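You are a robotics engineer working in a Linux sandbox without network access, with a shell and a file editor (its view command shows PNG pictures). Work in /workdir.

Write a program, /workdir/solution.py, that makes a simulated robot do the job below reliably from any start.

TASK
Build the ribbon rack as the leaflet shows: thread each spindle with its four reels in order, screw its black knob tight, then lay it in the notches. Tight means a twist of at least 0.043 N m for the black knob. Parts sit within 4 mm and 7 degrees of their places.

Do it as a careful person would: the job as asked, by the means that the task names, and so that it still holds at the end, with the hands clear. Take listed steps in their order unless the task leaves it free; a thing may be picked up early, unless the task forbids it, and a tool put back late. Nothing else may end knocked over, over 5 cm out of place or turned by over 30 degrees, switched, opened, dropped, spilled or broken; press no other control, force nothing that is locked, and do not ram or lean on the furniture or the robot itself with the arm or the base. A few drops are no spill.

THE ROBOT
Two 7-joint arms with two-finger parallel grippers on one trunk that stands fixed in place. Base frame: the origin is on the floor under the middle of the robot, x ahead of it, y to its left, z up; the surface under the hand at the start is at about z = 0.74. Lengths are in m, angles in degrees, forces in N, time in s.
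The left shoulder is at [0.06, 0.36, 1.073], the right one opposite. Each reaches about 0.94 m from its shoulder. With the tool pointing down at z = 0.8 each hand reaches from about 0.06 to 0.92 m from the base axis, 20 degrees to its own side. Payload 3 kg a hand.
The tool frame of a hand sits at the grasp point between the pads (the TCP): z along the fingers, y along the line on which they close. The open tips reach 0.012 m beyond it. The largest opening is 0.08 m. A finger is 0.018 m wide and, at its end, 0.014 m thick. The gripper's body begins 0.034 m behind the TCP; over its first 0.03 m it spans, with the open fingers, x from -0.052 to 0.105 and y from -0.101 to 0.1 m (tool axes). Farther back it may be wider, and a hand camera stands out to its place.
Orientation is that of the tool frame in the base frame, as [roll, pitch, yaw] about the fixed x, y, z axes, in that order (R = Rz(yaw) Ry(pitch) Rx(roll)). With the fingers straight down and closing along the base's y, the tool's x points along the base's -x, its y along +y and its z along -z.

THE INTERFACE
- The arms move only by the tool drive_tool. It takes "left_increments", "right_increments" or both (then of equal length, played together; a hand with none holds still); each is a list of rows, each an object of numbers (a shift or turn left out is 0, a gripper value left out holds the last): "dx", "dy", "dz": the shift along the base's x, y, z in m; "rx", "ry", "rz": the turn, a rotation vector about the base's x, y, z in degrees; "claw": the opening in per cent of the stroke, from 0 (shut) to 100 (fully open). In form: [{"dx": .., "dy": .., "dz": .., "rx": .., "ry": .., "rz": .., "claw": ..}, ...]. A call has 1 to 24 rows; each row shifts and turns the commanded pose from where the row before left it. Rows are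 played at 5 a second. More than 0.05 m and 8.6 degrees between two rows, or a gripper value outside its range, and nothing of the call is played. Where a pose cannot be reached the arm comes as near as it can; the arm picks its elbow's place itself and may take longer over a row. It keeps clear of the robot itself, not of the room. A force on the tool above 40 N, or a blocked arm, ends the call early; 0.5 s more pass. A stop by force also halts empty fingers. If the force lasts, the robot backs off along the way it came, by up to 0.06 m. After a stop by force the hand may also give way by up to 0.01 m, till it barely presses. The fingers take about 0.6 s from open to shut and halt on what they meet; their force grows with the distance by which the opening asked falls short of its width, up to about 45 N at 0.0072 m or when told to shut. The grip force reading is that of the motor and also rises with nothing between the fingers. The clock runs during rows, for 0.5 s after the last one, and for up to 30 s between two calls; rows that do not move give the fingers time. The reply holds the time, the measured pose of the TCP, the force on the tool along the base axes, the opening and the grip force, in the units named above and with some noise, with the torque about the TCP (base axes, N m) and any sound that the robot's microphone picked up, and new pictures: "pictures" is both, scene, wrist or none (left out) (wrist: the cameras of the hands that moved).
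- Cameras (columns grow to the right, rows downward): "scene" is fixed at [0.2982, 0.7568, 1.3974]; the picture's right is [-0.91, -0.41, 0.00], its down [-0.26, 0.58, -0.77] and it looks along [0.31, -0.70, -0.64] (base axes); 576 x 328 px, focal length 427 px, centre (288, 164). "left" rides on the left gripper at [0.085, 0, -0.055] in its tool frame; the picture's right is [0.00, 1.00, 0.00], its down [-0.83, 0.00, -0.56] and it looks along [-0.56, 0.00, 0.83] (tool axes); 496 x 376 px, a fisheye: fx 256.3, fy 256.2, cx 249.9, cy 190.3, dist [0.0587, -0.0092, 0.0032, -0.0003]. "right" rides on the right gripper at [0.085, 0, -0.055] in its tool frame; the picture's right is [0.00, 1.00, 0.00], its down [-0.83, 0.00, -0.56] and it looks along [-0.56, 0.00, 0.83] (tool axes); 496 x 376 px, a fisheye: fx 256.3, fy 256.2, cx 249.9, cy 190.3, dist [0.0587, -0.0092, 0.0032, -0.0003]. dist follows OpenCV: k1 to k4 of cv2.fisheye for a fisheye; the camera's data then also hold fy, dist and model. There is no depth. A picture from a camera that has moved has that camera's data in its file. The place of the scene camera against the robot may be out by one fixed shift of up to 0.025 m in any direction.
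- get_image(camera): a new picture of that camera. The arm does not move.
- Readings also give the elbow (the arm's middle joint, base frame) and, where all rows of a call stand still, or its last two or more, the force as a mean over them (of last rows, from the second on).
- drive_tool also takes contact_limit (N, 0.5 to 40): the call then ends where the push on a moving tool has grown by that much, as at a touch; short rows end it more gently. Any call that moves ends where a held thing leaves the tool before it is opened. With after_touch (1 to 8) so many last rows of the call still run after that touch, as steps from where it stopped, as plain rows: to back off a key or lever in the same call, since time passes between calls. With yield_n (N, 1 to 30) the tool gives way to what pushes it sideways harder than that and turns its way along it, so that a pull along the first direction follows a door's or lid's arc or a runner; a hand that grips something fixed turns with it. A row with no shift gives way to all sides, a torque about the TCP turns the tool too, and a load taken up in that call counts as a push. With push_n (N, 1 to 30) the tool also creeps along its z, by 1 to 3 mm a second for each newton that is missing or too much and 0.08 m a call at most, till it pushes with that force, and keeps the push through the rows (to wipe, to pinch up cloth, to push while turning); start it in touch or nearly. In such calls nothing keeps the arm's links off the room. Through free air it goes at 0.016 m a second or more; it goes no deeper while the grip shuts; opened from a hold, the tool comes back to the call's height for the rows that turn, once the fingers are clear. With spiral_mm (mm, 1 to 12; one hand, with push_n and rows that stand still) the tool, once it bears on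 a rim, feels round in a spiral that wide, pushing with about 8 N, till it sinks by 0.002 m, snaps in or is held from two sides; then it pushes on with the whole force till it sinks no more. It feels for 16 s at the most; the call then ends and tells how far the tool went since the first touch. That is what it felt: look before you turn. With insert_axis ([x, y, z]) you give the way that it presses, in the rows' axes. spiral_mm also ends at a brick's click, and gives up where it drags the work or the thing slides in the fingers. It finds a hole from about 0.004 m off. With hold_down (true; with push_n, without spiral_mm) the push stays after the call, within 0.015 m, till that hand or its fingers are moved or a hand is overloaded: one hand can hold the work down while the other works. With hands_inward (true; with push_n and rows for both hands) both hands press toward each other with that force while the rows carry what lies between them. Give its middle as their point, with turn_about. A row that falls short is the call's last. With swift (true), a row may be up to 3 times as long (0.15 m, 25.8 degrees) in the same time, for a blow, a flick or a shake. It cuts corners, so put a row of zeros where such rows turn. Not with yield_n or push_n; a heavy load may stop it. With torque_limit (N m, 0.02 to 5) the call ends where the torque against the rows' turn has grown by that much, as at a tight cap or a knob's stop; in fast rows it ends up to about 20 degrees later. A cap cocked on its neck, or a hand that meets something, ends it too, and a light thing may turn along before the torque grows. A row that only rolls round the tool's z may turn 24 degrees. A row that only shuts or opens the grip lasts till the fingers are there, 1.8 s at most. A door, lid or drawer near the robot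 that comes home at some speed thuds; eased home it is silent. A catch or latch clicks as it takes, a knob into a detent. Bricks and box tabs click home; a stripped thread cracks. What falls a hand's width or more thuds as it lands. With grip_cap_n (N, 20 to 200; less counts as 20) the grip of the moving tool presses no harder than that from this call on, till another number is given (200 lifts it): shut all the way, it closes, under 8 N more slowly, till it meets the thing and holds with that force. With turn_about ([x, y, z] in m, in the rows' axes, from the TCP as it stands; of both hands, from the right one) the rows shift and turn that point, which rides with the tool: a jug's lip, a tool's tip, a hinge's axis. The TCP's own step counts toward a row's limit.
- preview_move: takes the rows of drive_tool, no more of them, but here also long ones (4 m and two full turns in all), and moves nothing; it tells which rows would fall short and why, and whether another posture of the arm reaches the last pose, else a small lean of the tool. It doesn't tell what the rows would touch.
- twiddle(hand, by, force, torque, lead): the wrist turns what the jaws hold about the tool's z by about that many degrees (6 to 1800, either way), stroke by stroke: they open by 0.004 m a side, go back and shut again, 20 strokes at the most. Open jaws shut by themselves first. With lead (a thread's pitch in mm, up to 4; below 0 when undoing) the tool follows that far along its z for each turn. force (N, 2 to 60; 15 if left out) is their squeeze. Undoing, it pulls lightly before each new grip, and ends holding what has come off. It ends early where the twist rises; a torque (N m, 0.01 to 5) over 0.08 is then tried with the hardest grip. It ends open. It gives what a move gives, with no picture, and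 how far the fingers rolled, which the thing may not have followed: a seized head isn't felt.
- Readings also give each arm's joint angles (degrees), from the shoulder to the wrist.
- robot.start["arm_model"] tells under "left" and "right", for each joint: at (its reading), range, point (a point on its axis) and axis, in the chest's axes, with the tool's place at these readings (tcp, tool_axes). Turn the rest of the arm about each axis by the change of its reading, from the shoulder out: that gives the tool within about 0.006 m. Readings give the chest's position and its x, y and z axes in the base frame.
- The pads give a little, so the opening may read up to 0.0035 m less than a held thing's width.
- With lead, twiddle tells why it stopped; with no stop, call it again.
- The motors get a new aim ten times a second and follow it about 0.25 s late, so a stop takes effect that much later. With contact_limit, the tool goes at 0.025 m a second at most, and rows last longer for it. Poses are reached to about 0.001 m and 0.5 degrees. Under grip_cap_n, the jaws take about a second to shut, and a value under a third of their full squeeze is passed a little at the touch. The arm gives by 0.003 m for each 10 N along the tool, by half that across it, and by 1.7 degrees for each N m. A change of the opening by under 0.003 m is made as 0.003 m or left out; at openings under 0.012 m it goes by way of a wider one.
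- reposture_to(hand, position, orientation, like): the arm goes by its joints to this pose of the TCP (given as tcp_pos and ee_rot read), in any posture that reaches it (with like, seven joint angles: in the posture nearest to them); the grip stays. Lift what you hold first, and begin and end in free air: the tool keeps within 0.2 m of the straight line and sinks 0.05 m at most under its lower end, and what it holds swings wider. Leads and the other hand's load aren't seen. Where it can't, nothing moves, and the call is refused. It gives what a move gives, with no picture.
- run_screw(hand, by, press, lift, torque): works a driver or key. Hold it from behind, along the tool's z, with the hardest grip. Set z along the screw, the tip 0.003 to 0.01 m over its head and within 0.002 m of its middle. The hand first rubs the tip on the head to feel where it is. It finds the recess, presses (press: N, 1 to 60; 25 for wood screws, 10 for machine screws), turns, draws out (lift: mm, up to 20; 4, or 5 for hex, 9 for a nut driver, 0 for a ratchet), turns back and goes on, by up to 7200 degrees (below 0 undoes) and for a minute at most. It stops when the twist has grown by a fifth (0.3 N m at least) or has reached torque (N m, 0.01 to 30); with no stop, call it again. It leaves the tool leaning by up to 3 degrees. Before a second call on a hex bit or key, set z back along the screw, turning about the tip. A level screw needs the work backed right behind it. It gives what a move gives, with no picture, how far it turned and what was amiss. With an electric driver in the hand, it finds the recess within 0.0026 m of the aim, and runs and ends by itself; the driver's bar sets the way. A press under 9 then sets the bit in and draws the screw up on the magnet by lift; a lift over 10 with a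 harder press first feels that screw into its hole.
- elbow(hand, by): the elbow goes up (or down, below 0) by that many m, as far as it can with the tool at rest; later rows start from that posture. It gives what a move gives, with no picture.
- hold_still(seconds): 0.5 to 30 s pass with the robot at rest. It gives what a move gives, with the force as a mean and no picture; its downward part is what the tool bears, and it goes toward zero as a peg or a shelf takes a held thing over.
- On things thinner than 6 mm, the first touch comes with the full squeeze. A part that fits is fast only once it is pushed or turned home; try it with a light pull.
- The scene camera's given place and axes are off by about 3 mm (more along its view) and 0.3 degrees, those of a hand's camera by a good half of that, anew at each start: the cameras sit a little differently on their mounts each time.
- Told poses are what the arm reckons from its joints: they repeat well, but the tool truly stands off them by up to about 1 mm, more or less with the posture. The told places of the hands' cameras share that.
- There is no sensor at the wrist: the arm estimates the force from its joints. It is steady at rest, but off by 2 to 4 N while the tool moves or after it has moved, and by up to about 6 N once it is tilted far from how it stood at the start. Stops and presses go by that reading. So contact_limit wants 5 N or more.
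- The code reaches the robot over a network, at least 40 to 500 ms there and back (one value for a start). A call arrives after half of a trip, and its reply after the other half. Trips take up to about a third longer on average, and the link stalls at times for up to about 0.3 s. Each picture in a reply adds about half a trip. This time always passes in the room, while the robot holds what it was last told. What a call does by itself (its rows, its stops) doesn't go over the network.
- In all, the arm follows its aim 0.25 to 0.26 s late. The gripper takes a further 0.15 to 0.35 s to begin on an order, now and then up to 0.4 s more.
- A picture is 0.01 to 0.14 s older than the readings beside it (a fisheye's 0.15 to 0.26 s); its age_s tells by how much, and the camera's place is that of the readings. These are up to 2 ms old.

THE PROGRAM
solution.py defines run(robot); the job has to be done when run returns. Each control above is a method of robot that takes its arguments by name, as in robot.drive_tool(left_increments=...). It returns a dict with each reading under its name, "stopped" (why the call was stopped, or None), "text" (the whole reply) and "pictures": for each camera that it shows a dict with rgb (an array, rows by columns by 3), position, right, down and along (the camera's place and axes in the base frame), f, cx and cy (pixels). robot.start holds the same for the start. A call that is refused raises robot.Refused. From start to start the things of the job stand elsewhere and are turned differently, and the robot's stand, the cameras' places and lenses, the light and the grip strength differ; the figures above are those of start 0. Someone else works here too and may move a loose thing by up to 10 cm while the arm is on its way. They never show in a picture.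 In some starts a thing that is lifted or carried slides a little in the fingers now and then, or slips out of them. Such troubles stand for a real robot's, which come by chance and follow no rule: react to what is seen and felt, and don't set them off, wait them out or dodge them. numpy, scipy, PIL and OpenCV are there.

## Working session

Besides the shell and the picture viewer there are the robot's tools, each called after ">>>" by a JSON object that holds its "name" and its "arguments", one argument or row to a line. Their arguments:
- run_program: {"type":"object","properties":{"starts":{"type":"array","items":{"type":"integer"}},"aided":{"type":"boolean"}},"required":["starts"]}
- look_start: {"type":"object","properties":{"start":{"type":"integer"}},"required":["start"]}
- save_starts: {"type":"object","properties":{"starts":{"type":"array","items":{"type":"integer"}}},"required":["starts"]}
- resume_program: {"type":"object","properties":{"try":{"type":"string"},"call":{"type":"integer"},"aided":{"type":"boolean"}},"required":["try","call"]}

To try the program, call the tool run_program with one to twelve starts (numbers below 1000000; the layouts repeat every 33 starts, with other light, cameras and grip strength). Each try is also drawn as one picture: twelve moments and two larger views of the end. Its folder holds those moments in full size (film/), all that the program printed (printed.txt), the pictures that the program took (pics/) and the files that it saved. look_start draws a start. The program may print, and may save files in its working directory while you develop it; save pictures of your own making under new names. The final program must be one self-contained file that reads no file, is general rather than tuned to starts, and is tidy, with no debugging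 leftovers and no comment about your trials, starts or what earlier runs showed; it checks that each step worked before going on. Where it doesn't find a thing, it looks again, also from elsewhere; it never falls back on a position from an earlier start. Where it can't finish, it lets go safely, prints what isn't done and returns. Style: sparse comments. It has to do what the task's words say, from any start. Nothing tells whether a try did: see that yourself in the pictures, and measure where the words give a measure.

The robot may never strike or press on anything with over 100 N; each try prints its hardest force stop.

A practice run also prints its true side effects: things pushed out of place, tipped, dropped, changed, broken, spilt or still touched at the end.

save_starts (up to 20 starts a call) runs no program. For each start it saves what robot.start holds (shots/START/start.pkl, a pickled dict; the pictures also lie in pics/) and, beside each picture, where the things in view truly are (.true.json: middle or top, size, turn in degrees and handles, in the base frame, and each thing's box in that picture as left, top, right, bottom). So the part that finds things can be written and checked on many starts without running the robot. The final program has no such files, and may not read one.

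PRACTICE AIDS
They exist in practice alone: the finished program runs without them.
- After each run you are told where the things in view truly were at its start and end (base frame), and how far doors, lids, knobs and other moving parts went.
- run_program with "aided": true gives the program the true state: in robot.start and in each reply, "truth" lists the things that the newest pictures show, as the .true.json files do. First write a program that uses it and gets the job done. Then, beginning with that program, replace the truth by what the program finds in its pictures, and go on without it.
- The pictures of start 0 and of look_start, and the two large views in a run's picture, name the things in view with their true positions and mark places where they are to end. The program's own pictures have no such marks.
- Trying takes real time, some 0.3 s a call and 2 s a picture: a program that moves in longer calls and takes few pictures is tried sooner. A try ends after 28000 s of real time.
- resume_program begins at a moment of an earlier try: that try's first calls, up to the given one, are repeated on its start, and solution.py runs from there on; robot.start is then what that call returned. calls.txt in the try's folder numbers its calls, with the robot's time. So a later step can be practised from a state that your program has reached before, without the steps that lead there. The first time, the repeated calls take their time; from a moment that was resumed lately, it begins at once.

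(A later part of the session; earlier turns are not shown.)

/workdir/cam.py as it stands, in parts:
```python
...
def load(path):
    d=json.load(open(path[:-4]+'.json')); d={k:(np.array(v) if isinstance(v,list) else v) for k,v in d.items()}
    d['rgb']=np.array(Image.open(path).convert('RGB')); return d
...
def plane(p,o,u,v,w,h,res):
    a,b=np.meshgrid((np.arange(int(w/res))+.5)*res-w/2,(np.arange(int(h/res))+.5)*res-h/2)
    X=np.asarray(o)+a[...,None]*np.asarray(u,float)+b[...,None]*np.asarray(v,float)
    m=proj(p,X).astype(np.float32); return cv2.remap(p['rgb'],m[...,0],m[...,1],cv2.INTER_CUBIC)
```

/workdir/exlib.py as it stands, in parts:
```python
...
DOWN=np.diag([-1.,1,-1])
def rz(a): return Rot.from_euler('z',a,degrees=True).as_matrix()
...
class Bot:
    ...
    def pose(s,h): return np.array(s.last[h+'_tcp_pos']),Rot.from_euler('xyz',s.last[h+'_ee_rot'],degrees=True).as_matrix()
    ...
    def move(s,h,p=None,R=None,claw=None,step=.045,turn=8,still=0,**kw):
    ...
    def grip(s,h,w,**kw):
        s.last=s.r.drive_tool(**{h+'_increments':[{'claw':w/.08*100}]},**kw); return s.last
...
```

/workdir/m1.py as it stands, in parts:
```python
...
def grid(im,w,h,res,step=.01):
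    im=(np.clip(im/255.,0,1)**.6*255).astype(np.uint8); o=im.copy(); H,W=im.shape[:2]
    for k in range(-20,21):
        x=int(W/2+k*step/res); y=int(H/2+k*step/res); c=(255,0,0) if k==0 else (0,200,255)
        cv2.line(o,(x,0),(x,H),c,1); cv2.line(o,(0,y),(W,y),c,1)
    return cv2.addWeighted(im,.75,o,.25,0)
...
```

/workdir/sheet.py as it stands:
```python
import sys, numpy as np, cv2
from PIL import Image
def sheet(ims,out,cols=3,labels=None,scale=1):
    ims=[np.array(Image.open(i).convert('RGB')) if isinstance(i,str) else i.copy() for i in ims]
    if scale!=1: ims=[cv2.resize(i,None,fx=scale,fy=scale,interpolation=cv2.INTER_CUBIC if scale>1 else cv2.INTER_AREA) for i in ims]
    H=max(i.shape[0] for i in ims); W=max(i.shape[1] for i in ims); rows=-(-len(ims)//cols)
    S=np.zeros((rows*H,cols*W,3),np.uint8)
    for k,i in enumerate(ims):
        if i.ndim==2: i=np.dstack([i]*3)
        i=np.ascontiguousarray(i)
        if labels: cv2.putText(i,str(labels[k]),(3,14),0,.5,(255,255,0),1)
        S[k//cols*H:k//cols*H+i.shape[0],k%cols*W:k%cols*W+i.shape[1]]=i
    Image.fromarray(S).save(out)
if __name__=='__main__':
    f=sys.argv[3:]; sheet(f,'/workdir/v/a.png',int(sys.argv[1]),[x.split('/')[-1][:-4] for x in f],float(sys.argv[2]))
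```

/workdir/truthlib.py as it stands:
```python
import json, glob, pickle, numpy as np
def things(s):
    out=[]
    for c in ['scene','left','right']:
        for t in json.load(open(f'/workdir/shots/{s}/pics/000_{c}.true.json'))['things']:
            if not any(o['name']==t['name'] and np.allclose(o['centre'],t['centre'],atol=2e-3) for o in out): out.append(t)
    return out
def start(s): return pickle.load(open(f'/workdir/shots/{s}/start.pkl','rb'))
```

```bash
cd /workdir; sed -e "s/\['stopped.*one'\]//; s/(left hand): the torque grew by the amount asked; the commanded pose is now the measured one//" runs/008_start0/printed.txt
```

```text
turn 24.0 [0.5656, 0.3502, 0.8987] 138.4 Fz 0.9 Tz 0.03 stopped in row 3   ([0.567, 0.35, 0.889], -108.0, 0, [0.874, 0.905]) ([0.567, 0.35, 0.807], 155.0, 0)
[0.566, 0.3502, 0.901] turn 33.7 [0.5686, 0.3493, 0.8988] 114.0 Fz 1.6 Tz 0.04 stopped in row 6   ([0.568, 0.349, 0.889], -153.0, 0, [0.873, 0.905]) ([0.568, 0.35, 0.807], 154.0, 0)
[0.5686, 0.3495, 0.9018] turn 42.8 [0.5671, 0.3497, 0.8978] 147.9 Fz 1.1 Tz 0.06 stopped in row 3   ([0.568, 0.349, 0.889], -166.0, 0, [0.873, 0.905]) ([0.568, 0.349, 0.807], 158.0, 0)
[0.5672, 0.3499, 0.901] turn 54.3 [0.569, 0.3491, 0.8965] -20.2 Fz 15.5 Tz 0.06 None [] ([0.566, 0.349, 0.889], 14.0, 1, [0.873, 0.904]) ([0.568, 0.349, 0.807], 155.0, 1)
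[0.5661, 0.3501, 0.8917] turn 64.3 [0.5684, 0.3501, 0.8968] 111.7 Fz 0.6 Tz 0.03 stopped in row 6   ([0.569, 0.347, 0.889], -34.0, 1, [0.873, 0.904]) ([0.569, 0.348, 0.807], 156.0, 1)
[0.5692, 0.3507, 0.8992] turn 76.1 [0.5689, 0.3494, 0.8963] 12.4 Fz 0.0 Tz 0.11 stopped in row 16   ([0.565, 0.348, 0.888], 179.0, 2, [0.872, 0.904]) ([0.567, 0.347, 0.808], 155.0, 2)
[0.5689, 0.3495, 0.8986] turn 88.3 [0.5688, 0.3492, 0.8966] -20.2 Fz 15.5 Tz -0.06 None [] ([0.564, 0.35, 0.888], -2.0, 2, [0.872, 0.904]) ([0.567, 0.349, 0.808], 156.0, 2)
[0.5658, 0.3498, 0.8917] turn 100.9 [0.569, 0.3489, 0.8951] -20.3 Fz 15.9 Tz -0.04 None [] ([0.564, 0.35, 0.887], 178.0, 2, [0.871, 0.903]) ([0.567, 0.349, 0.808], 153.0, 2)
[0.5658, 0.3495, 0.89] turn 113.7 [0.5688, 0.3497, 0.8955] -20.3 Fz 15.9 Tz 0.1 None [] ([0.566, 0.35, 0.887], -3.0, 1, [0.871, 0.902]) ([0.567, 0.349, 0.807], 149.0, 1)
[0.5662, 0.3502, 0.8905] turn 123.2 [0.5676, 0.3503, 0.8943] 108.9 Fz 0.9 Tz 0.16 stopped in row 7   ([0.568, 0.348, 0.886], -54.0, 1, [0.871, 0.902]) ([0.569, 0.348, 0.807], 150.0, 1)
[0.5676, 0.3504, 0.8974] turn 131.6 [0.5669, 0.3502, 0.8938] 157.5 Fz 0.8 Tz 0.08 stopped in row 2   ([0.569, 0.349, 0.886], -57.0, 0, [0.871, 0.902]) ([0.569, 0.349, 0.807], 154.0, 0)
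[0.5666, 0.3502, 0.8973] turn 140.1 [0.5671, 0.3503, 0.8933] 159.0 Fz 1.2 Tz 0.01 stopped in row 2   ([0.57, 0.349, 0.886], -58.0, 0, [0.871, 0.902]) ([0.57, 0.349, 0.807], 160.0, 0)
[0.5669, 0.3503, 0.8965] turn 151.6 [0.5697, 0.349, 0.8929] -20.2 Fz 16.8 Tz -0.06 None [] ([0.566, 0.35, 0.886], 121.0, 2, [0.87, 0.902]) ([0.568, 0.348, 0.808], 153.0, 2)
[0.5661, 0.3503, 0.8879] 
```

```bash
cd /workdir; cat > ex6.py <<'E'
def near(T,name,xy):
    T=[t for t in T if name in t['name']]
    t=min(T,key=lambda t:np.linalg.norm(np.array(t['centre'][:2])-xy)) if T else None
    return t and (t['centre'],t['yaw'],t['tilt'],t['foot_top_z'][0])
def brief(b,h):
    t=b.last['text'].split('\n'); return [x for x in t if not x.startswith(('left_','right_','chest','time','left j'))]
def tq(b,n=12):
    v=[b.r.hold_still(seconds=.5)['left_ft_torque'][2] for _ in range(n)]
    return '%.3f+-%.3f'%(np.mean(v),np.std(v))
def row(d=(0,0,0),w=(0,0,0),**k): return dict(zip(('dx','dy','dz','rx','ry','rz'),map(float,[*d,*w])),**k)
def run(robot):
    b=Bot(robot); h='left'
    b.last=robot.drive_tool(left_increments=[{'dz':.002},{'claw':52},{'dz':0},{'dz':0},{'dz':0}])
    z=.898
    for k in range(11):
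        a=(-110-b.last['left_ee_rot'][2])%360
        b.last=robot.drive_tool(left_increments=[{'rz':a/14}]*14)
        p=np.array([.566,.35,z]); R=rz(70)@DOWN
        b.move(h,p,R,still=2); b.move(h,p,R,still=1)
        b.grip(h,0)
        N=15 if k<9 else 30
        b.last=robot.drive_tool(left_increments=[{'dz':-N*.0003/2}]*2+[{'dz':0}]*2)
        q,Q=b.pose(h); e=p-q; e[2]=0; w=Rot.from_matrix(R@Q.T).as_rotvec(degrees=True); w[2]=0
        f0=b.last['left_mean force']
        b.last=robot.drive_tool(left_increments=[row(e,w)]+[{'dz':0}]*2)
        f1=b.last['left_mean force']; p1=b.last['left_tcp_pos']
        b.last=robot.drive_tool(left_increments=[{'rz':-15.,'dz':-.00075/18}]*18+[{'dz':0}]*2)
        l=b.last; t1=tq(b); T=robot.get_image(camera=h)['truth']
        b.last=robot.drive_tool(left_increments=[row(-e+[0,0,N*.0003],-w),{'claw':52},{'dz':0},{'dz':0},{'dz':0}])
        t0=tq(b)
        print(k,'e',(e*1e3).round(1),w.round(1),f0,f1,p1,'|',l['left_tcp_pos'],l['left_mean force'],t1,t0,brief(b,h),near(T,'knob',[.566,.35]),near(T,'spindle',[.566,.35])[:3])
        z=max(z-.00075,.893)
E
cat exlib.py ex6.py > solution.py
```

```text
(no output)
```

>>> {"name": "resume_program", "arguments": {
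  "try": "runs/005_start0",
  "call": 19,
  "aided": true
}}

```text
start 0: the program ran to its end; ended at 515 s after 364 calls; force stops 0; side effects: none; picture: runs/009_start0/film.png
truly, at the start (base frame, m): rack base middle [0.616, 0.216, 0.747], turned 8.0 degrees; notched cheek middle [0.749, 0.45, 0.783], turned -95.0 degrees; notched cheek middle [0.744, 0.397, 0.783], turned -95.0 degrees; wooden spindle middle [0.766, 0.084, 0.807], turned 10.0 degrees; red ribbon reel middle [0.762, -0.127, 0.752], turned -57.0 degrees; orange ribbon reel middle [0.743, -0.049, 0.752], turned 87.0 degrees; yellow ribbon reel middle [0.499, 0.046, 0.752], turned -175.0 degrees; green ribbon reel middle [0.648, 0.059, 0.752], turned 41.0 degrees; wooden spindle middle [0.566, 0.35, 0.807], turned 152.0 degrees; teal ribbon reel middle [0.574, -0.043, 0.752], turned 148.0 degrees; blue ribbon reel middle [0.526, -0.175, 0.752], turned 7.0 degrees; purple ribbon reel middle [0.829, 0.17, 0.752], turned -45.0 degrees; pink ribbon reel middle [0.671, -0.14, 0.752], turned -145.0 degrees; black knob middle [0.799, 0.258, 0.755], turned -168.0 degrees; black knob middle [0.497, 0.381, 0.755], turned -86.0 degrees; cheek block middle [0.747, 0.424, 0.748], turned -95.0 degrees
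truly, at the end (base frame, m): rack base middle [0.616, 0.216, 0.747], turned 8.0 degrees; notched cheek middle [0.749, 0.45, 0.783], turned -95.0 degrees; notched cheek middle [0.744, 0.397, 0.783], turned -95.0 degrees; wooden spindle middle [0.766, 0.084, 0.807], turned 10.0 degrees; red ribbon reel middle [0.762, -0.127, 0.752], turned -57.0 degrees; orange ribbon reel middle [0.743, -0.049, 0.752], turned 87.0 degrees; yellow ribbon reel middle [0.499, 0.046, 0.752], turned -175.0 degrees; green ribbon reel middle [0.648, 0.059, 0.752], turned 41.0 degrees; wooden spindle middle [0.566, 0.349, 0.807], turned 89.0 degrees; teal ribbon reel middle [0.574, -0.043, 0.752], turned 148.0 degrees; blue ribbon reel middle [0.526, -0.175, 0.752], turned 7.0 degrees; purple ribbon reel middle [0.829, 0.17, 0.752], turned -45.0 degrees; pink ribbon reel middle [0.671, -0.14, 0.752], turned -145.0 degrees; black knob middle [0.799, 0.258, 0.755], turned -168.0 degrees; black knob middle [0.566, 0.349, 0.884], turned 175.0 degrees; cheek block middle [0.747, 0.424, 0.748], turned -95.0 degrees
  0.1  0. ] [-0.3 -0.1  0. ] [-2.24, 0.86, 9.55] [-1.81, 1.52, 9.75] [0.5662, 0.35, 0.8964] | [0.5662, 0.3501, 0.8956] [0.26, 0.58, 4.5] 0.039+-0.057 0.033+-0.010 [] ([0.565, 0.35, 0.888], 93.0, 0, 0.872) ([0.566, 0.35, 0.807], 142.0, 0)
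2 e [-0.5  0.6  0. ] [-0.1 -0.2  0. ] [-2.97, 1.01, 8.49] [-2.57, 0.96, 8.35] [0.5663, 0.3497, 0.8958] | [0.5666, 0.3502, 0.895] [0.7, -0.17, 6.88] 0.114+-0.008 0.071+-0.006 [] ([0.565, 0.35, 0.887], -178.0, 0, 0.871) ([0.566, 0.35, 0.807], 135.0, 0)
3 e [-0.6  0.   0. ] [0.3 0.2 0. ] [-2.18, 1.16, 8.48] [-1.14, -0.03, 7.54] [0.5661, 0.3499, 0.8952] | [0.5655, 0.3504, 0.8941] [-0.37, 0.66, 5.6] -0.041+-0.038 0.025+-0.010 [] ([0.566, 0.349, 0.886], -89.0, 0, 0.871) ([0.566, 0.349, 0.807], 134.0, 0)
4 e [-0.2  0.1  0. ] [-0.1 -0.1  0. ] [-1.58, 1.06, 8.46] [-1.09, 1.01, 7.85] [0.5662, 0.3499, 0.8942] | [0.5664, 0.3512, 0.8936] [-0.97, 1.4, 5.98] 0.098+-0.012 0.048+-0.008 [] ([0.568, 0.35, 0.886], 0.0, 1, 0.87) ([0.568, 0.351, 0.807], 106.0, 1)
5 e [-0.4  0.   0. ] [0.3 0.1 0. ] [-1.85, -0.64, 9.16] [-0.79, -0.56, 9.29] [0.5666, 0.3496, 0.8947] | [0.5667, 0.35, 0.8944] [0.5, 1.66, 7.7] 0.010+-0.076 0.100+-0.009 [] ([0.564, 0.351, 0.885], 88.0, 1, 0.869) ([0.565, 0.35, 0.807], 97.0, 1)
6 e [-1.1  0.   0. ] [-0.1 -0.4  0. ] [-2.36, 0.37, 8.13] [-2.09, 0.44, 11.04] [0.566, 0.35, 0.8937] | [0.5662, 0.3505, 0.8933] [-1.68, 1.29, 8.8] 0.167+-0.008 0.169+-0.010 [] ([0.567, 0.349, 0.884], 178.0, 1, 0.869) ([0.568, 0.351, 0.807], 70.0, 1)
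7 e [-0.9 -0.1  0. ] [ 0.1 -0.1  0. ] [-3.12, 0.1, 8.84] [-2.38, 1.29, 9.98] [0.5659, 0.3496, 0.8932] | [0.5657, 0.3493, 0.8932] [-1.15, 0.12, 9.22] 0.001+-0.010 -0.085+-0.012 [] ([0.563, 0.35, 0.884], -92.0, 0, 0.869) ([0.563, 0.35, 0.807], 178.0, 0)
8 e [-0.9 -0.7  0. ] [ 0.  -0.2  0. ] [-2.64, 0.86, 8.77] [-1.28, 1.87, 8.52] [0.5654, 0.3498, 0.8931] | [0.5659, 0.3504, 0.8929] [-0.24, 2.49, 9.22] 0.064+-0.014 0.063+-0.011 [] ([0.567, 0.349, 0.884], -3.0, 0, 0.869) ([0.567, 0.349, 0.807], -90.0, 0)
9 e [-0.8 -0.1  0. ] [ 0.2 -0.2  0. ] [-5.09, 0.71, 19.02] [-3.82, 0.94, 18.9] [0.5663, 0.3498, 0.893] | [0.5676, 0.3499, 0.8929] [-1.71, 0.68, 20.23] 0.023+-0.013 0.098+-0.011 [] ([0.569, 0.349, 0.884], 87.0, 0, 0.869) ([0.569, 0.349, 0.807], 1.0, 0)
10 e [-1.8 -0.2  0. ] [-0.   0.2  0. ] [-5.24, 1.04, 16.98] [-0.66, 1.12, 17.12] [0.5673, 0.3503, 0.8921] | [0.5666, 0.3486, 0.8921] [-2.33, -2.44, 19.79] 0.033+-0.057 0.028+-0.011 [] ([0.567, 0.349, 0.884], 175.0, 0, 0.869) ([0.567, 0.349, 0.807], 89.0, 0)
```

```bash
cd /workdir
cat > core0.py <<'E'
import numpy as np, pickle
from scipy.spatial.transform import Rotation as Rot
DOWN=np.diag([-1.,1,-1]); UP=np.array([0,0,1.])
def rot(v): return Rot.from_rotvec(v,degrees=True).as_matrix()
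def rotvec(R): return Rot.from_matrix(R).as_rotvec(degrees=True)
def heading(a): return np.array([np.cos(np.radians(a)),np.sin(np.radians(a)),0])
def bearing(v): return float(np.degrees(np.arctan2(v[1],v[0])))
def wrap(a): return (a+180)%360-180
def attitude(yaw,lean=(0,0)): return rot([lean[1],-lean[0],0])@rot([0,0,yaw])@DOWN
def split(R):
    z=R[:,2]; n=np.hypot(z[0],z[1]); lean=z[:2]*np.degrees(np.arctan2(n,-z[2]))/max(n,1e-9)
    return bearing((rot([lean[1],-lean[0],0]).T@R@DOWN)[:,0]),lean
def row(d=(0,0,0),w=(0,0,0),**k): return dict(zip(('dx','dy','dz','rx','ry','rz'),map(float,[*d,*w])),**k)
class Arm:
    def __init__(s,link,name):
        s.link=link; s.name=name; s.side=1 if name=='left' else -1; s.shoulder=np.array([.06,.36*s.side,1.073])
    def read(s,k): return s.link.last[s.name+'_'+k]
    @property
    def p(s): return np.array(s.read('tcp_pos'))
    @property
    def R(s): return Rot.from_euler('xyz',s.read('ee_rot'),degrees=True).as_matrix()
    def drive(s,rows,**kw):
        for i in range(0,len(rows),24):
            r=s.link.call('drive_tool',**{s.name+'_increments':rows[i:i+24]},**kw)
            if r['stopped']: break
        return r
    def rows(s,p,R,step=.04,turn=8):
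        p0,R0=s.p,s.R; y0,l0=split(R0); y1,l1=split(R)
        c=bearing(p0-s.shoulder)+s.side*s.read('joint angles')[6]; y0=c+wrap(y0-c)
        c=bearing(p-s.shoulder)-s.side*45; y1=c+wrap(y1-c)
        n=max(1,int(np.ceil(max(np.linalg.norm(p-p0)/step,(abs(y1-y0)+np.linalg.norm(l1-l0))/turn))))
        Rs=[attitude(y0+(y1-y0)*k/n,l0+(l1-l0)*k/n) for k in range(n+1)]
        return [row((p-p0)/n,rotvec(B@A.T)) for A,B in zip(Rs,Rs[1:])]
    def go(s,p=None,R=None,width=None,exact=False,step=.04,**kw):
        p=s.p if p is None else np.array(p,float); R=s.R if R is None else R
        rows=s.rows(p,R,step)
        if width is not None: rows[0]['claw']=width/.0008
        r=s.drive(rows+[row()],**kw)
        for _ in range(3 if exact else 0):
            if r['stopped'] or (np.linalg.norm(p-s.p)<.0003 and np.linalg.norm(rotvec(R@s.R.T))<.25): break
            r=s.drive(s.rows(p,R)+[row()])
        if r['stopped'] or np.linalg.norm(p-s.p)>.004: print('SHORT',s.name,p.round(3),s.p,r['stopped'],s.link.extra())
        return r
    def grip(s,w,**kw): return s.drive([{'claw':w/.0008}],**kw)
    def look(s): return s.link.call('get_image',camera=s.name)['pictures'][s.name]
    def show(s,tag=''): print(tag,s.name,s.link.last['time'],s.p,s.read('ee_rot'),'F',s.read('force'),'w',s.read('gripper_width'),'J',[round(j) for j in s.read('joint angles')])
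class Link:
    def __init__(s,robot): s.robot=robot; s.last=dict(robot.start)
    def call(s,name,**kw):
        r=getattr(s.robot,name)(**kw); s.last.update(r); return r
    def extra(s): return [x for x in s.last['text'].split('\n') if not x.startswith(('left_','right_','chest','time','left j','right j'))]
    def near(s,name,xy):
        T=[t for t in s.last['truth'] if name in t['name']]
        return min(T,key=lambda t:np.linalg.norm(np.array(t['centre'][:2])-xy[:2])) if T else None
    def tell(s,name,xy):
        t=s.near(name,np.array(xy)); return t and (t['centre'],t['yaw'],t['tilt'])
E
cat > ex7.py <<'E'
def run(robot):
    k=Link(robot); L=Arm(k,'left'); Rt=Arm(k,'right')
    u=heading(8); B=np.array([.616,.216,0])
    for c,sg in (([.744,.397,0],1),([.749,.45,0],-1)):
        c=np.array(c); R=attitude(-5)
        L.go(c+UP*.93,R,width=.03); L.go(c+UP*.85,R,exact=True); L.look(); L.go(c+UP*.806,R,exact=True); L.grip(0); L.look(); L.show('grip')
        L.go(c+UP*.95,R,step=.02); L.look(); print(k.tell('notched',c))
        if sg==1:
            L.go([.6,.12,1.0],attitude(0)); Rt.go([.6,-.12,1.02],attitude(90,(0,45))); Rt.look()
            L.go([.6,.12,1.0],attitude(90)); Rt.look(); L.go([.6,.12,1.0],attitude(-90)); Rt.look()
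            Rt.go([.5,-.2,1.0],attitude(0))
        t=B+sg*.0594*u; R=attitude(-82)
        L.go(t+UP*.95,R); L.go(t+UP*.85,R,exact=True); L.look(); L.go(t+UP*.817,R,exact=True); L.look(); print(k.tell('notched',t))
        L.go(t+UP*.800,R,contact_limit=8); L.show('in'); L.look(); print(k.tell('notched',t),k.tell('base',t))
        L.grip(.025); L.go(t+UP*.93); L.look(); print(k.tell('notched',t),k.tell('base',t))
    S=np.array([.566,.35,0]); W=np.array([.53,-.11,0])
    L.go(S+UP*.93,attitude(0),width=.03); L.go(S+UP*.85,exact=True); L.grip(0); L.look(); L.go(S+UP*.95); L.go(W+UP*.95,attitude(-30)); L.look(); L.go(W+UP*.848,contact_limit=6); L.show('set'); L.grip(.03); L.go(W+UP*.95); L.look(); print(k.tell('spindle',W))
    L.go([.5,.3,1.0],attitude(0))
    for i,c in enumerate(([.762,-.127,0],[.743,-.049,0],[.499,.046,0],[.648,.059,0])):
        c=np.array(c); R=attitude(0)
        Rt.go(c+UP*.92,R,width=.07); Rt.go(c+UP*.82,R); Rt.look(); Rt.go(c+UP*.76,R,exact=True); Rt.grip(0,grip_cap_n=200); Rt.look(); Rt.show('reel')
        Rt.go(c+UP*.94); Rt.go(W+UP*.94,R,exact=True); Rt.look(); W=np.array(k.near('spindle',W)['centre'])*[1,1,0]
        Rt.go(W+UP*.90,R,exact=True); Rt.go(W+UP*max(.845,.792+.024*i),R,contact_limit=6); Rt.show('on'); Rt.grip(.065); print(k.extra()); Rt.go(W+UP*.94); Rt.look(); print(k.tell('reel',W),k.tell('spindle',W))
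E
cat core0.py ex7.py > solution.py
```

```text
(no output)
```

>>> {"name": "run_program", "arguments": {
  "starts": [0],
  "aided": true
}}

```text
start 0: the program ran to its end; ended at 218 s after 170 calls; force stops 2, the hardest at 51 N; side effects: rack reel red on the floor; rack reel orange on the floor; rack reel yellow on the floor; rack reel green on the floor; rack spindle on the floor; picture: runs/010_start0/film.png
truly, at the start (base frame, m): rack base middle [0.616, 0.216, 0.747], turned 8.0 degrees; notched cheek middle [0.749, 0.45, 0.783], turned -95.0 degrees; notched cheek middle [0.744, 0.397, 0.783], turned -95.0 degrees; wooden spindle middle [0.766, 0.084, 0.807], turned 10.0 degrees; red ribbon reel middle [0.762, -0.127, 0.752], turned -57.0 degrees; orange ribbon reel middle [0.743, -0.049, 0.752], turned 87.0 degrees; yellow ribbon reel middle [0.499, 0.046, 0.752], turned -175.0 degrees; green ribbon reel middle [0.648, 0.059, 0.752], turned 41.0 degrees; wooden spindle middle [0.566, 0.35, 0.807], turned 152.0 degrees; teal ribbon reel middle [0.574, -0.043, 0.752], turned 148.0 degrees; blue ribbon reel middle [0.526, -0.175, 0.752], turned 7.0 degrees; purple ribbon reel middle [0.829, 0.17, 0.752], turned -45.0 degrees; pink ribbon reel middle [0.671, -0.14, 0.752], turned -145.0 degrees; black knob middle [0.799, 0.258, 0.755], turned -168.0 degrees; black knob middle [0.497, 0.381, 0.755], turned -86.0 degrees; cheek block middle [0.747, 0.424, 0.748], turned -95.0 degrees
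truly, at the end (base frame, m): rack base middle [0.616, 0.216, 0.747], turned 8.0 degrees; notched cheek middle [0.558, 0.207, 0.781], turned -172.0 degrees; notched cheek middle [0.675, 0.224, 0.781], turned -172.0 degrees; wooden spindle middle [0.766, 0.084, 0.807], turned 10.0 degrees; red ribbon reel middle [0.291, -0.111, 0.012], turned -8.0 degrees; orange ribbon reel middle [0.392, 0.125, 0.012], turned 87.0 degrees; yellow ribbon reel middle [0.338, 0.317, 0.012], turned 149.0 degrees; green ribbon reel middle [0.363, 0.278, 0.025], turned -130.0 degrees; wooden spindle middle [0.29, -0.081, 0.012], turned -129.0 degrees; teal ribbon reel middle [0.574, -0.043, 0.752], turned 148.0 degrees; blue ribbon reel middle [0.526, -0.175, 0.752], turned 7.0 degrees; purple ribbon reel middle [0.829, 0.17, 0.752], turned -45.0 degrees; pink ribbon reel middle [0.671, -0.14, 0.752], turned -145.0 degrees; black knob middle [0.799, 0.258, 0.755], turned -168.0 degrees; black knob middle [0.497, 0.381, 0.755], turned -86.0 degrees; cheek block middle [0.746, 0.423, 0.748], turned -95.0 degrees
stops so far: 1, the hardest at 40 N', "stopped in row 1 (left hand): the force on the tool changed by as much as was asked (hand on the other arm); the commanded pose now lies on the row's line, as far along as the tool got"]
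set left 97.9 [ 0.5394 -0.0068  0.948 ] [-179.8, 0.0, 156.4] F [0.1, 1.6, 0.3] w 0.0099 J [20, 18, 18, 114, -7, 48, 19]
SHORT left [ 0.53 -0.11  0.95] [ 0.5425 -0.0316  0.9452] stopped in row 3 (left hand): the force on the tool passed its limit at 51 N (the readings are from after the stop) (hand on the other arm); the commanded pose is now the measured one ['left hand out of reach, approached as far as the arm can: row 2 (row 2: the arm would meet the other arm; short by 0.014 m and 0.0 degrees)', 'heard: thud', 'stops so far: 2, the hardest at 51 N', 'stopped in row 3 (left hand): the force on the tool passed its limit at 51 N (the readings are from after the stop) (hand on the other arm); the commanded pose is now the measured one']
([0.3, -0.051, 0.012], 103.0, 96)
reel right 113.6 [ 0.7623 -0.1277  0.7599] [179.9, -0.1, -179.8] F [-1.0, 1.0, 1.1] w 0.0492 J [16, 59, 4, 74, -4, 48, 20]
on right 129.9 [ 0.2999 -0.0515  0.8445] [-179.9, -0.2, 180.0] F [-0.8, 0.4, 0.1] w 0.0492 J [30, 3, 21, 158, -3, 20, 54]
['heard: thud', 'stops so far: 2, the hardest at 51 N']
([0.278, -0.069, 0.019], -95.0, 162) ([0.275, -0.038, 0.012], -55.0, 96)
reel right 144.2 [ 0.7431 -0.0487  0.76  ] [179.9, 0.0, -180.0] F [-0.7, -0.4, 0.5] w 0.0492 J [20, 62, 7, 69, -7, 50, 28]
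on right 157.5 [ 0.2747 -0.0373  0.8452] [179.9, 0.0, -180.0] F [-1.4, -0.7, 2.1] w 0.0492 J [31, 2, 25, 158, -2, 20, 58]
['heard: thud', 'stops so far: 2, the hardest at 51 N']
([0.291, -0.111, 0.012], -8.0, 180) ([0.292, -0.075, 0.012], 180.0, 96)
reel right 170.7 [0.4995 0.045  0.7597] [179.9, 0.0, -179.6] F [-1.5, 1.4, -0.1] w 0.0488 J [30, 39, 12, 114, -16, 28, 53]
on right 185.8 [ 0.291  -0.0751  0.8447] [-179.6, 0.0, 179.9] F [-0.7, -0.1, 1.2] w 0.0488 J [27, -1, 24, 162, 0, 19, 51]
['heard: thud', 'stops so far: 2, the hardest at 51 N']
([0.291, -0.111, 0.012], -8.0, 180) ([0.29, -0.077, 0.012], -170.0, 96)
reel right 199.7 [0.6479 0.059  0.76  ] [-179.5, 0.0, 179.7] F [-1.0, -0.2, 0.4] w 0.0482 J [27, 56, 11, 80, -13, 45, 43]
on right 214.9 [ 0.2901 -0.0769  0.864 ] [-179.7, -0.2, 179.8] F [-0.9, 0.3, 1.1] w 0.0482 J [28, -5, 24, 162, 6, 23, 47]
['heard: thud', 'stops so far: 2, the hardest at 51 N']
([0.291, -0.111, 0.012], -8.0, 180) ([0.29, -0.081, 0.012], -129.0, 96)
```

```bash
cd /workdir; head -c 1900 runs/010_start0/printed.txt; echo; python3 sheet.py 4 1 $(ls runs/010_start0/pics/*.png | grep -v 000_ | head -12); grep -n get_image runs/010_start0/calls.txt | head -20 | cut -d' ' -f1 | tr '\n' ' '
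```

```text
grip left 12.9 [0.7439 0.3961 0.806 ] [179.9, 0.1, 175.0] F [-0.1, -0.1, 0.4] w 0.0089 J [-3, 44, 0, 94, 0, 42, -8]
([0.743, 0.396, 0.927], -95.0, 0)
([0.674, 0.224, 0.794], -172.0, 0)
SHORT left [0.675 0.224 0.8  ] [0.6753 0.2245 0.8038] stopped in row 2 (left hand): the force on the tool changed by as much as was asked; the commanded pose now lies on the row's line, as far along as the tool got ["stopped in row 2 (left hand): the force on the tool changed by as much as was asked; the commanded pose now lies on the row's line, as far along as the tool got"]
in left 49.0 [0.6753 0.2245 0.8038] [179.9, 0.1, 98.0] F [-2.0, 1.4, 1.8] w 0.0089 J [4, 37, 9, 108, -9, 35, -64]
([0.675, 0.224, 0.781], -172.0, 0) ([0.616, 0.216, 0.747], 8.0, 0)
([0.675, 0.224, 0.781], -172.0, 0) ([0.616, 0.216, 0.747], 8.0, 0)
grip left 65.7 [0.7489 0.4501 0.8063] [-179.9, 0.3, 174.9] F [-0.1, -0.2, -0.1] w 0.0089 J [-4, 46, -4, 91, 5, 43, -15]
([0.749, 0.45, 0.927], -95.0, 0)
([0.556, 0.207, 0.794], -172.0, 0)
SHORT left [0.557 0.208 0.8  ] [0.5573 0.2079 0.8128] stopped in row 1 (left hand): the force on the tool changed by as much as was asked; the commanded pose now lies on the row's line, as far along as the tool got ["stopped in row 1 (left hand): the force on the tool changed by as much as was asked; the commanded pose now lies on the row's line, as far along as the tool got"]
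in left 82.1 [0.5573 0.2079 0.8128] [179.9, -0.1, 98.1] F [-0.6, 1.3, 0.5] w 0.0089 J [6, 23, 10, 133, -9, 25, -58]
([0.557, 0.208, 0.789], -172.0, 0) ([0.616, 0.216, 0.747], 8.0, 0)
([0.559, 0.207, 0.781], -172.0, 1) ([0.616, 0.216, 0.747], 8.0, 0)
SHORT left [ 0.53 -0.11  0.95] [ 0.5386 -0.0046  0.9499] stopped in row 11 (right hand): the force on the tool passed its limit at 40 N (the readings are from after the stop) (hand on the other arm); the commanded pose is now the measured one ['left hand out of reach, 
6:6 12:12 14:14 17:17 19:19 21:21 28:28 33:33 35:35 38:38 44:44 50:50 52:52 58:58 63:63 65:65 68:68 73:73 76:76 80:80 
```

View /workdir/v/a.png

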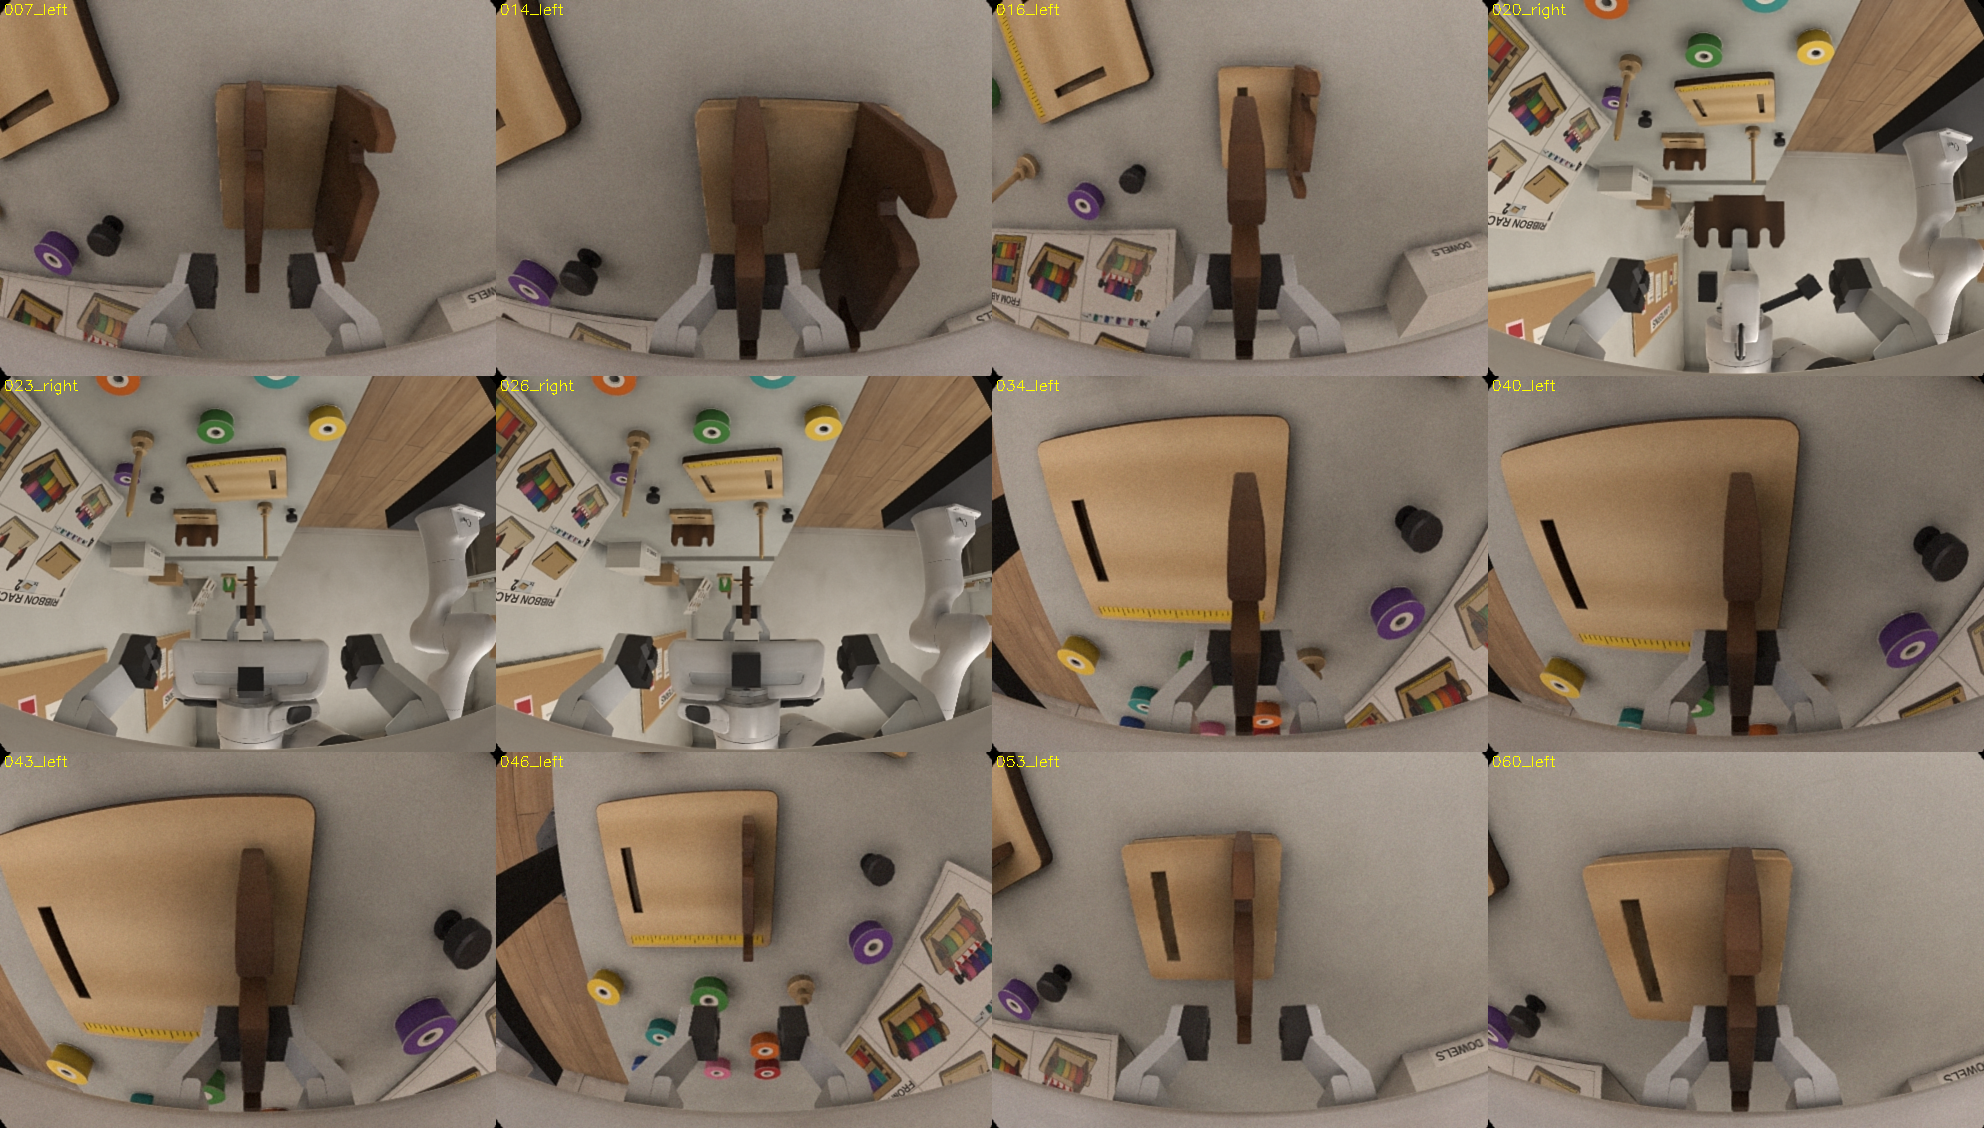

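```bash
cd /workdir; python3 -c "
from m1 import *
P=lambda n: load('runs/010_start0/pics/%s.png'%n)
A=grid(plane(P('020_right'),[.6,.12,1.04],[1,0,0],[0,0,-1],.24,.26,.0004),.24,.26,.0004)
B=grid(plane(P('020_right'),[.6,.1155,.98],[1,0,0],[0,0,-1],.14,.1,.0002),.14,.1,.0002)
C=grid(plane(P('023_right'),[.6,.12,1.04],[1,0,0],[0,0,-1],.24,.26,.0004),.24,.26,.0004)
S=np.zeros((650,1900,3),np.uint8); x=0
for im in (A,B,C): S[:im.shape[0],x:x+im.shape[1]]=im; x+=im.shape[1]
Image.fromarray(S).save('v/a.png')
"
```

```text
(no output)
```

View /workdir/v/a.png

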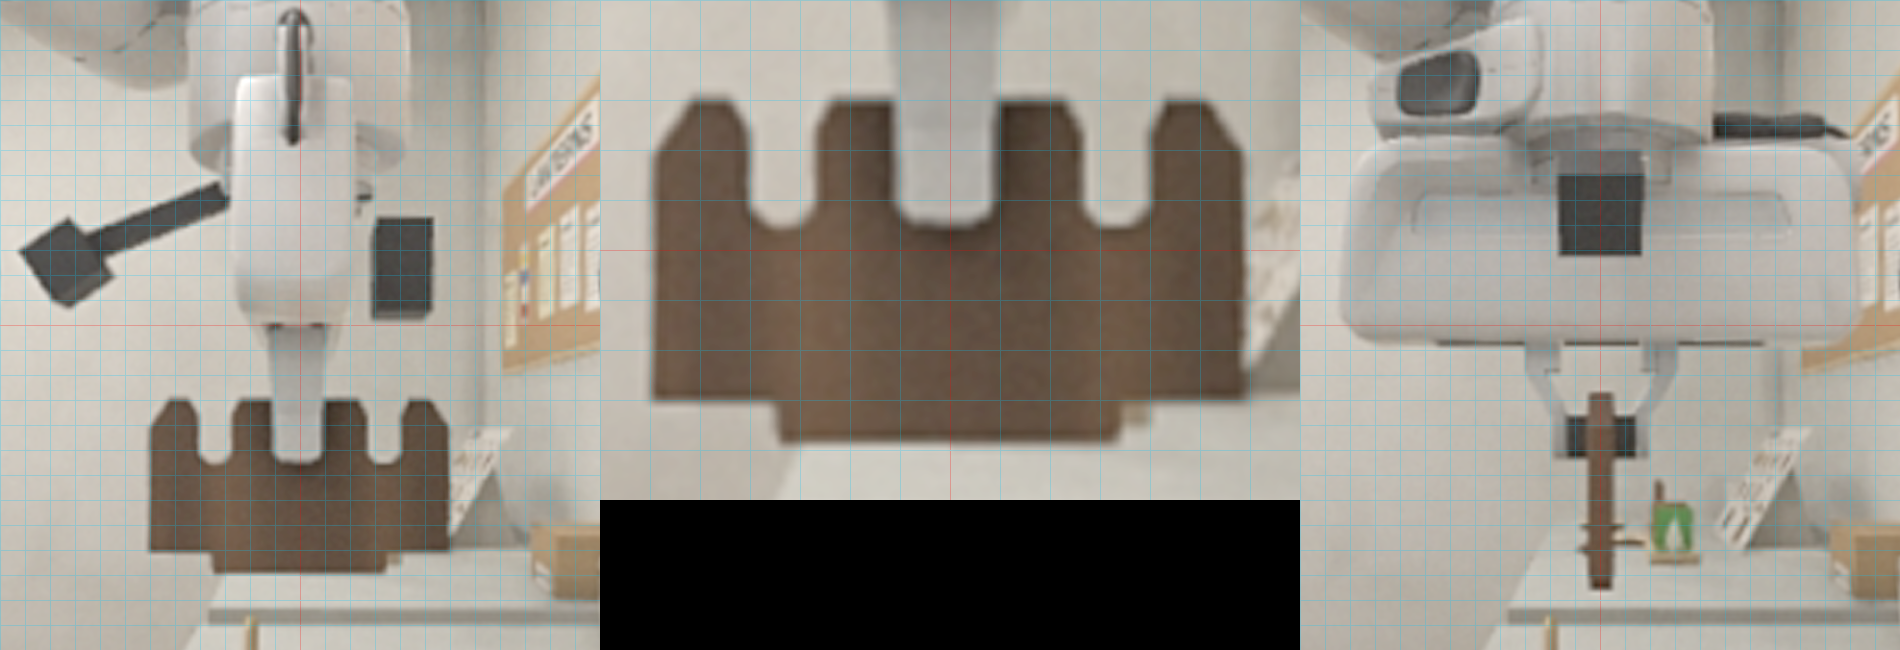

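```bash
cd /workdir
cat > ex8.py <<'E'
def run(robot):
    k=Link(robot); L=Arm(k,'left'); Rt=Arm(k,'right')
    park=lambda A:(A.go([*A.p[:2],max(A.p[2],.97)]),A.go([.42,.58*A.side,1.0],attitude(0)))
    park(Rt)
    S=np.array([.566,.35,0]); W=np.array([.53,-.11,0])
    L.go(S+UP*.93,attitude(0),width=.03); L.go(S+UP*.85,exact=True); L.grip(0); L.look(); L.go(S+UP*.95); L.go(W+UP*.95,attitude(-30)); L.look(); L.go(W+UP*.86); L.go(W+UP*.8495,step=.004); L.show('set'); L.grip(.03); L.go(W+UP*.95); L.look(); print(k.tell('spindle',W))
    park(L)
    for i,c in enumerate(([.762,-.127,0],[.743,-.049,0],[.499,.046,0],[.648,.059,0])):
        c=np.array(c); R=attitude(0)
        Rt.go(c+UP*.94,R,width=.07); Rt.go(c+UP*.82,R); Rt.look(); Rt.go(c+UP*.76,R,exact=True); Rt.grip(0,grip_cap_n=200); Rt.look()
        Rt.go(c+UP*.94); Rt.go(W+UP*.94,R,exact=True); Rt.look(); W=np.array(k.near('spindle',W)['centre'])*[1,1,0]
        assert W[0]>.48
        Rt.go(W+UP*.90,R,exact=True); Rt.go(W+UP*max(.845,.792+.024*i),R,contact_limit=6); Rt.grip(.065); print(k.extra()); Rt.go(W+UP*.94); Rt.look(); print(k.tell(['red','orange','yellow','green'][i],W),k.tell('spindle',W))
    park(Rt)
    c=np.array([.497,.381,0]); R=attitude(-30)
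    L.go(c+UP*.94,R,width=.05); L.go(c+UP*.82,R); L.look(); L.go(c+UP*.765,R,exact=True); L.grip(0); L.look(); L.go(c+UP*.95)
    az=bearing(W-L.shoulder); R=attitude(az+100)
    L.go(W+UP*.95,R,exact=True); L.look(); W=np.array(k.near('spindle',W)['centre'])*[1,1,0]; L.go(W+UP*.903,R,exact=True); L.look()
    z=.8985
    for i in range(8):
        L.go(W+UP*z,R,exact=True); L.grip(0)
        N=15 if i<6 else 22
        L.drive([row([0,0,-N*.0003/2-.0005])]*2+[row()]*2)
        e=W+UP*z-L.p; e[2]=0; w=rotvec(R@L.R.T); w[2]=0
        L.drive([row(e,w)]+[row()]); f=L.read('force')
        L.drive([row([0,0,-.0008/20],[0,0,-15])]*20+[row()]*2); f2=L.read('mean force'); z=L.p[2]+.0005; q=L.p
        L.drive([row(-e+[0,0,N*.0003+.001],-w),{'claw':52},row(),row(),row()]); L.look()
        print(i,f,f2,q,k.tell('knob',W),k.tell('spindle',W),k.extra())
        L.drive([row(w=[0,0,20])]*15)
    L.go(W+UP*.96); park(L)
E
cat core0.py ex8.py > solution.py
```

```text
(no output)
```

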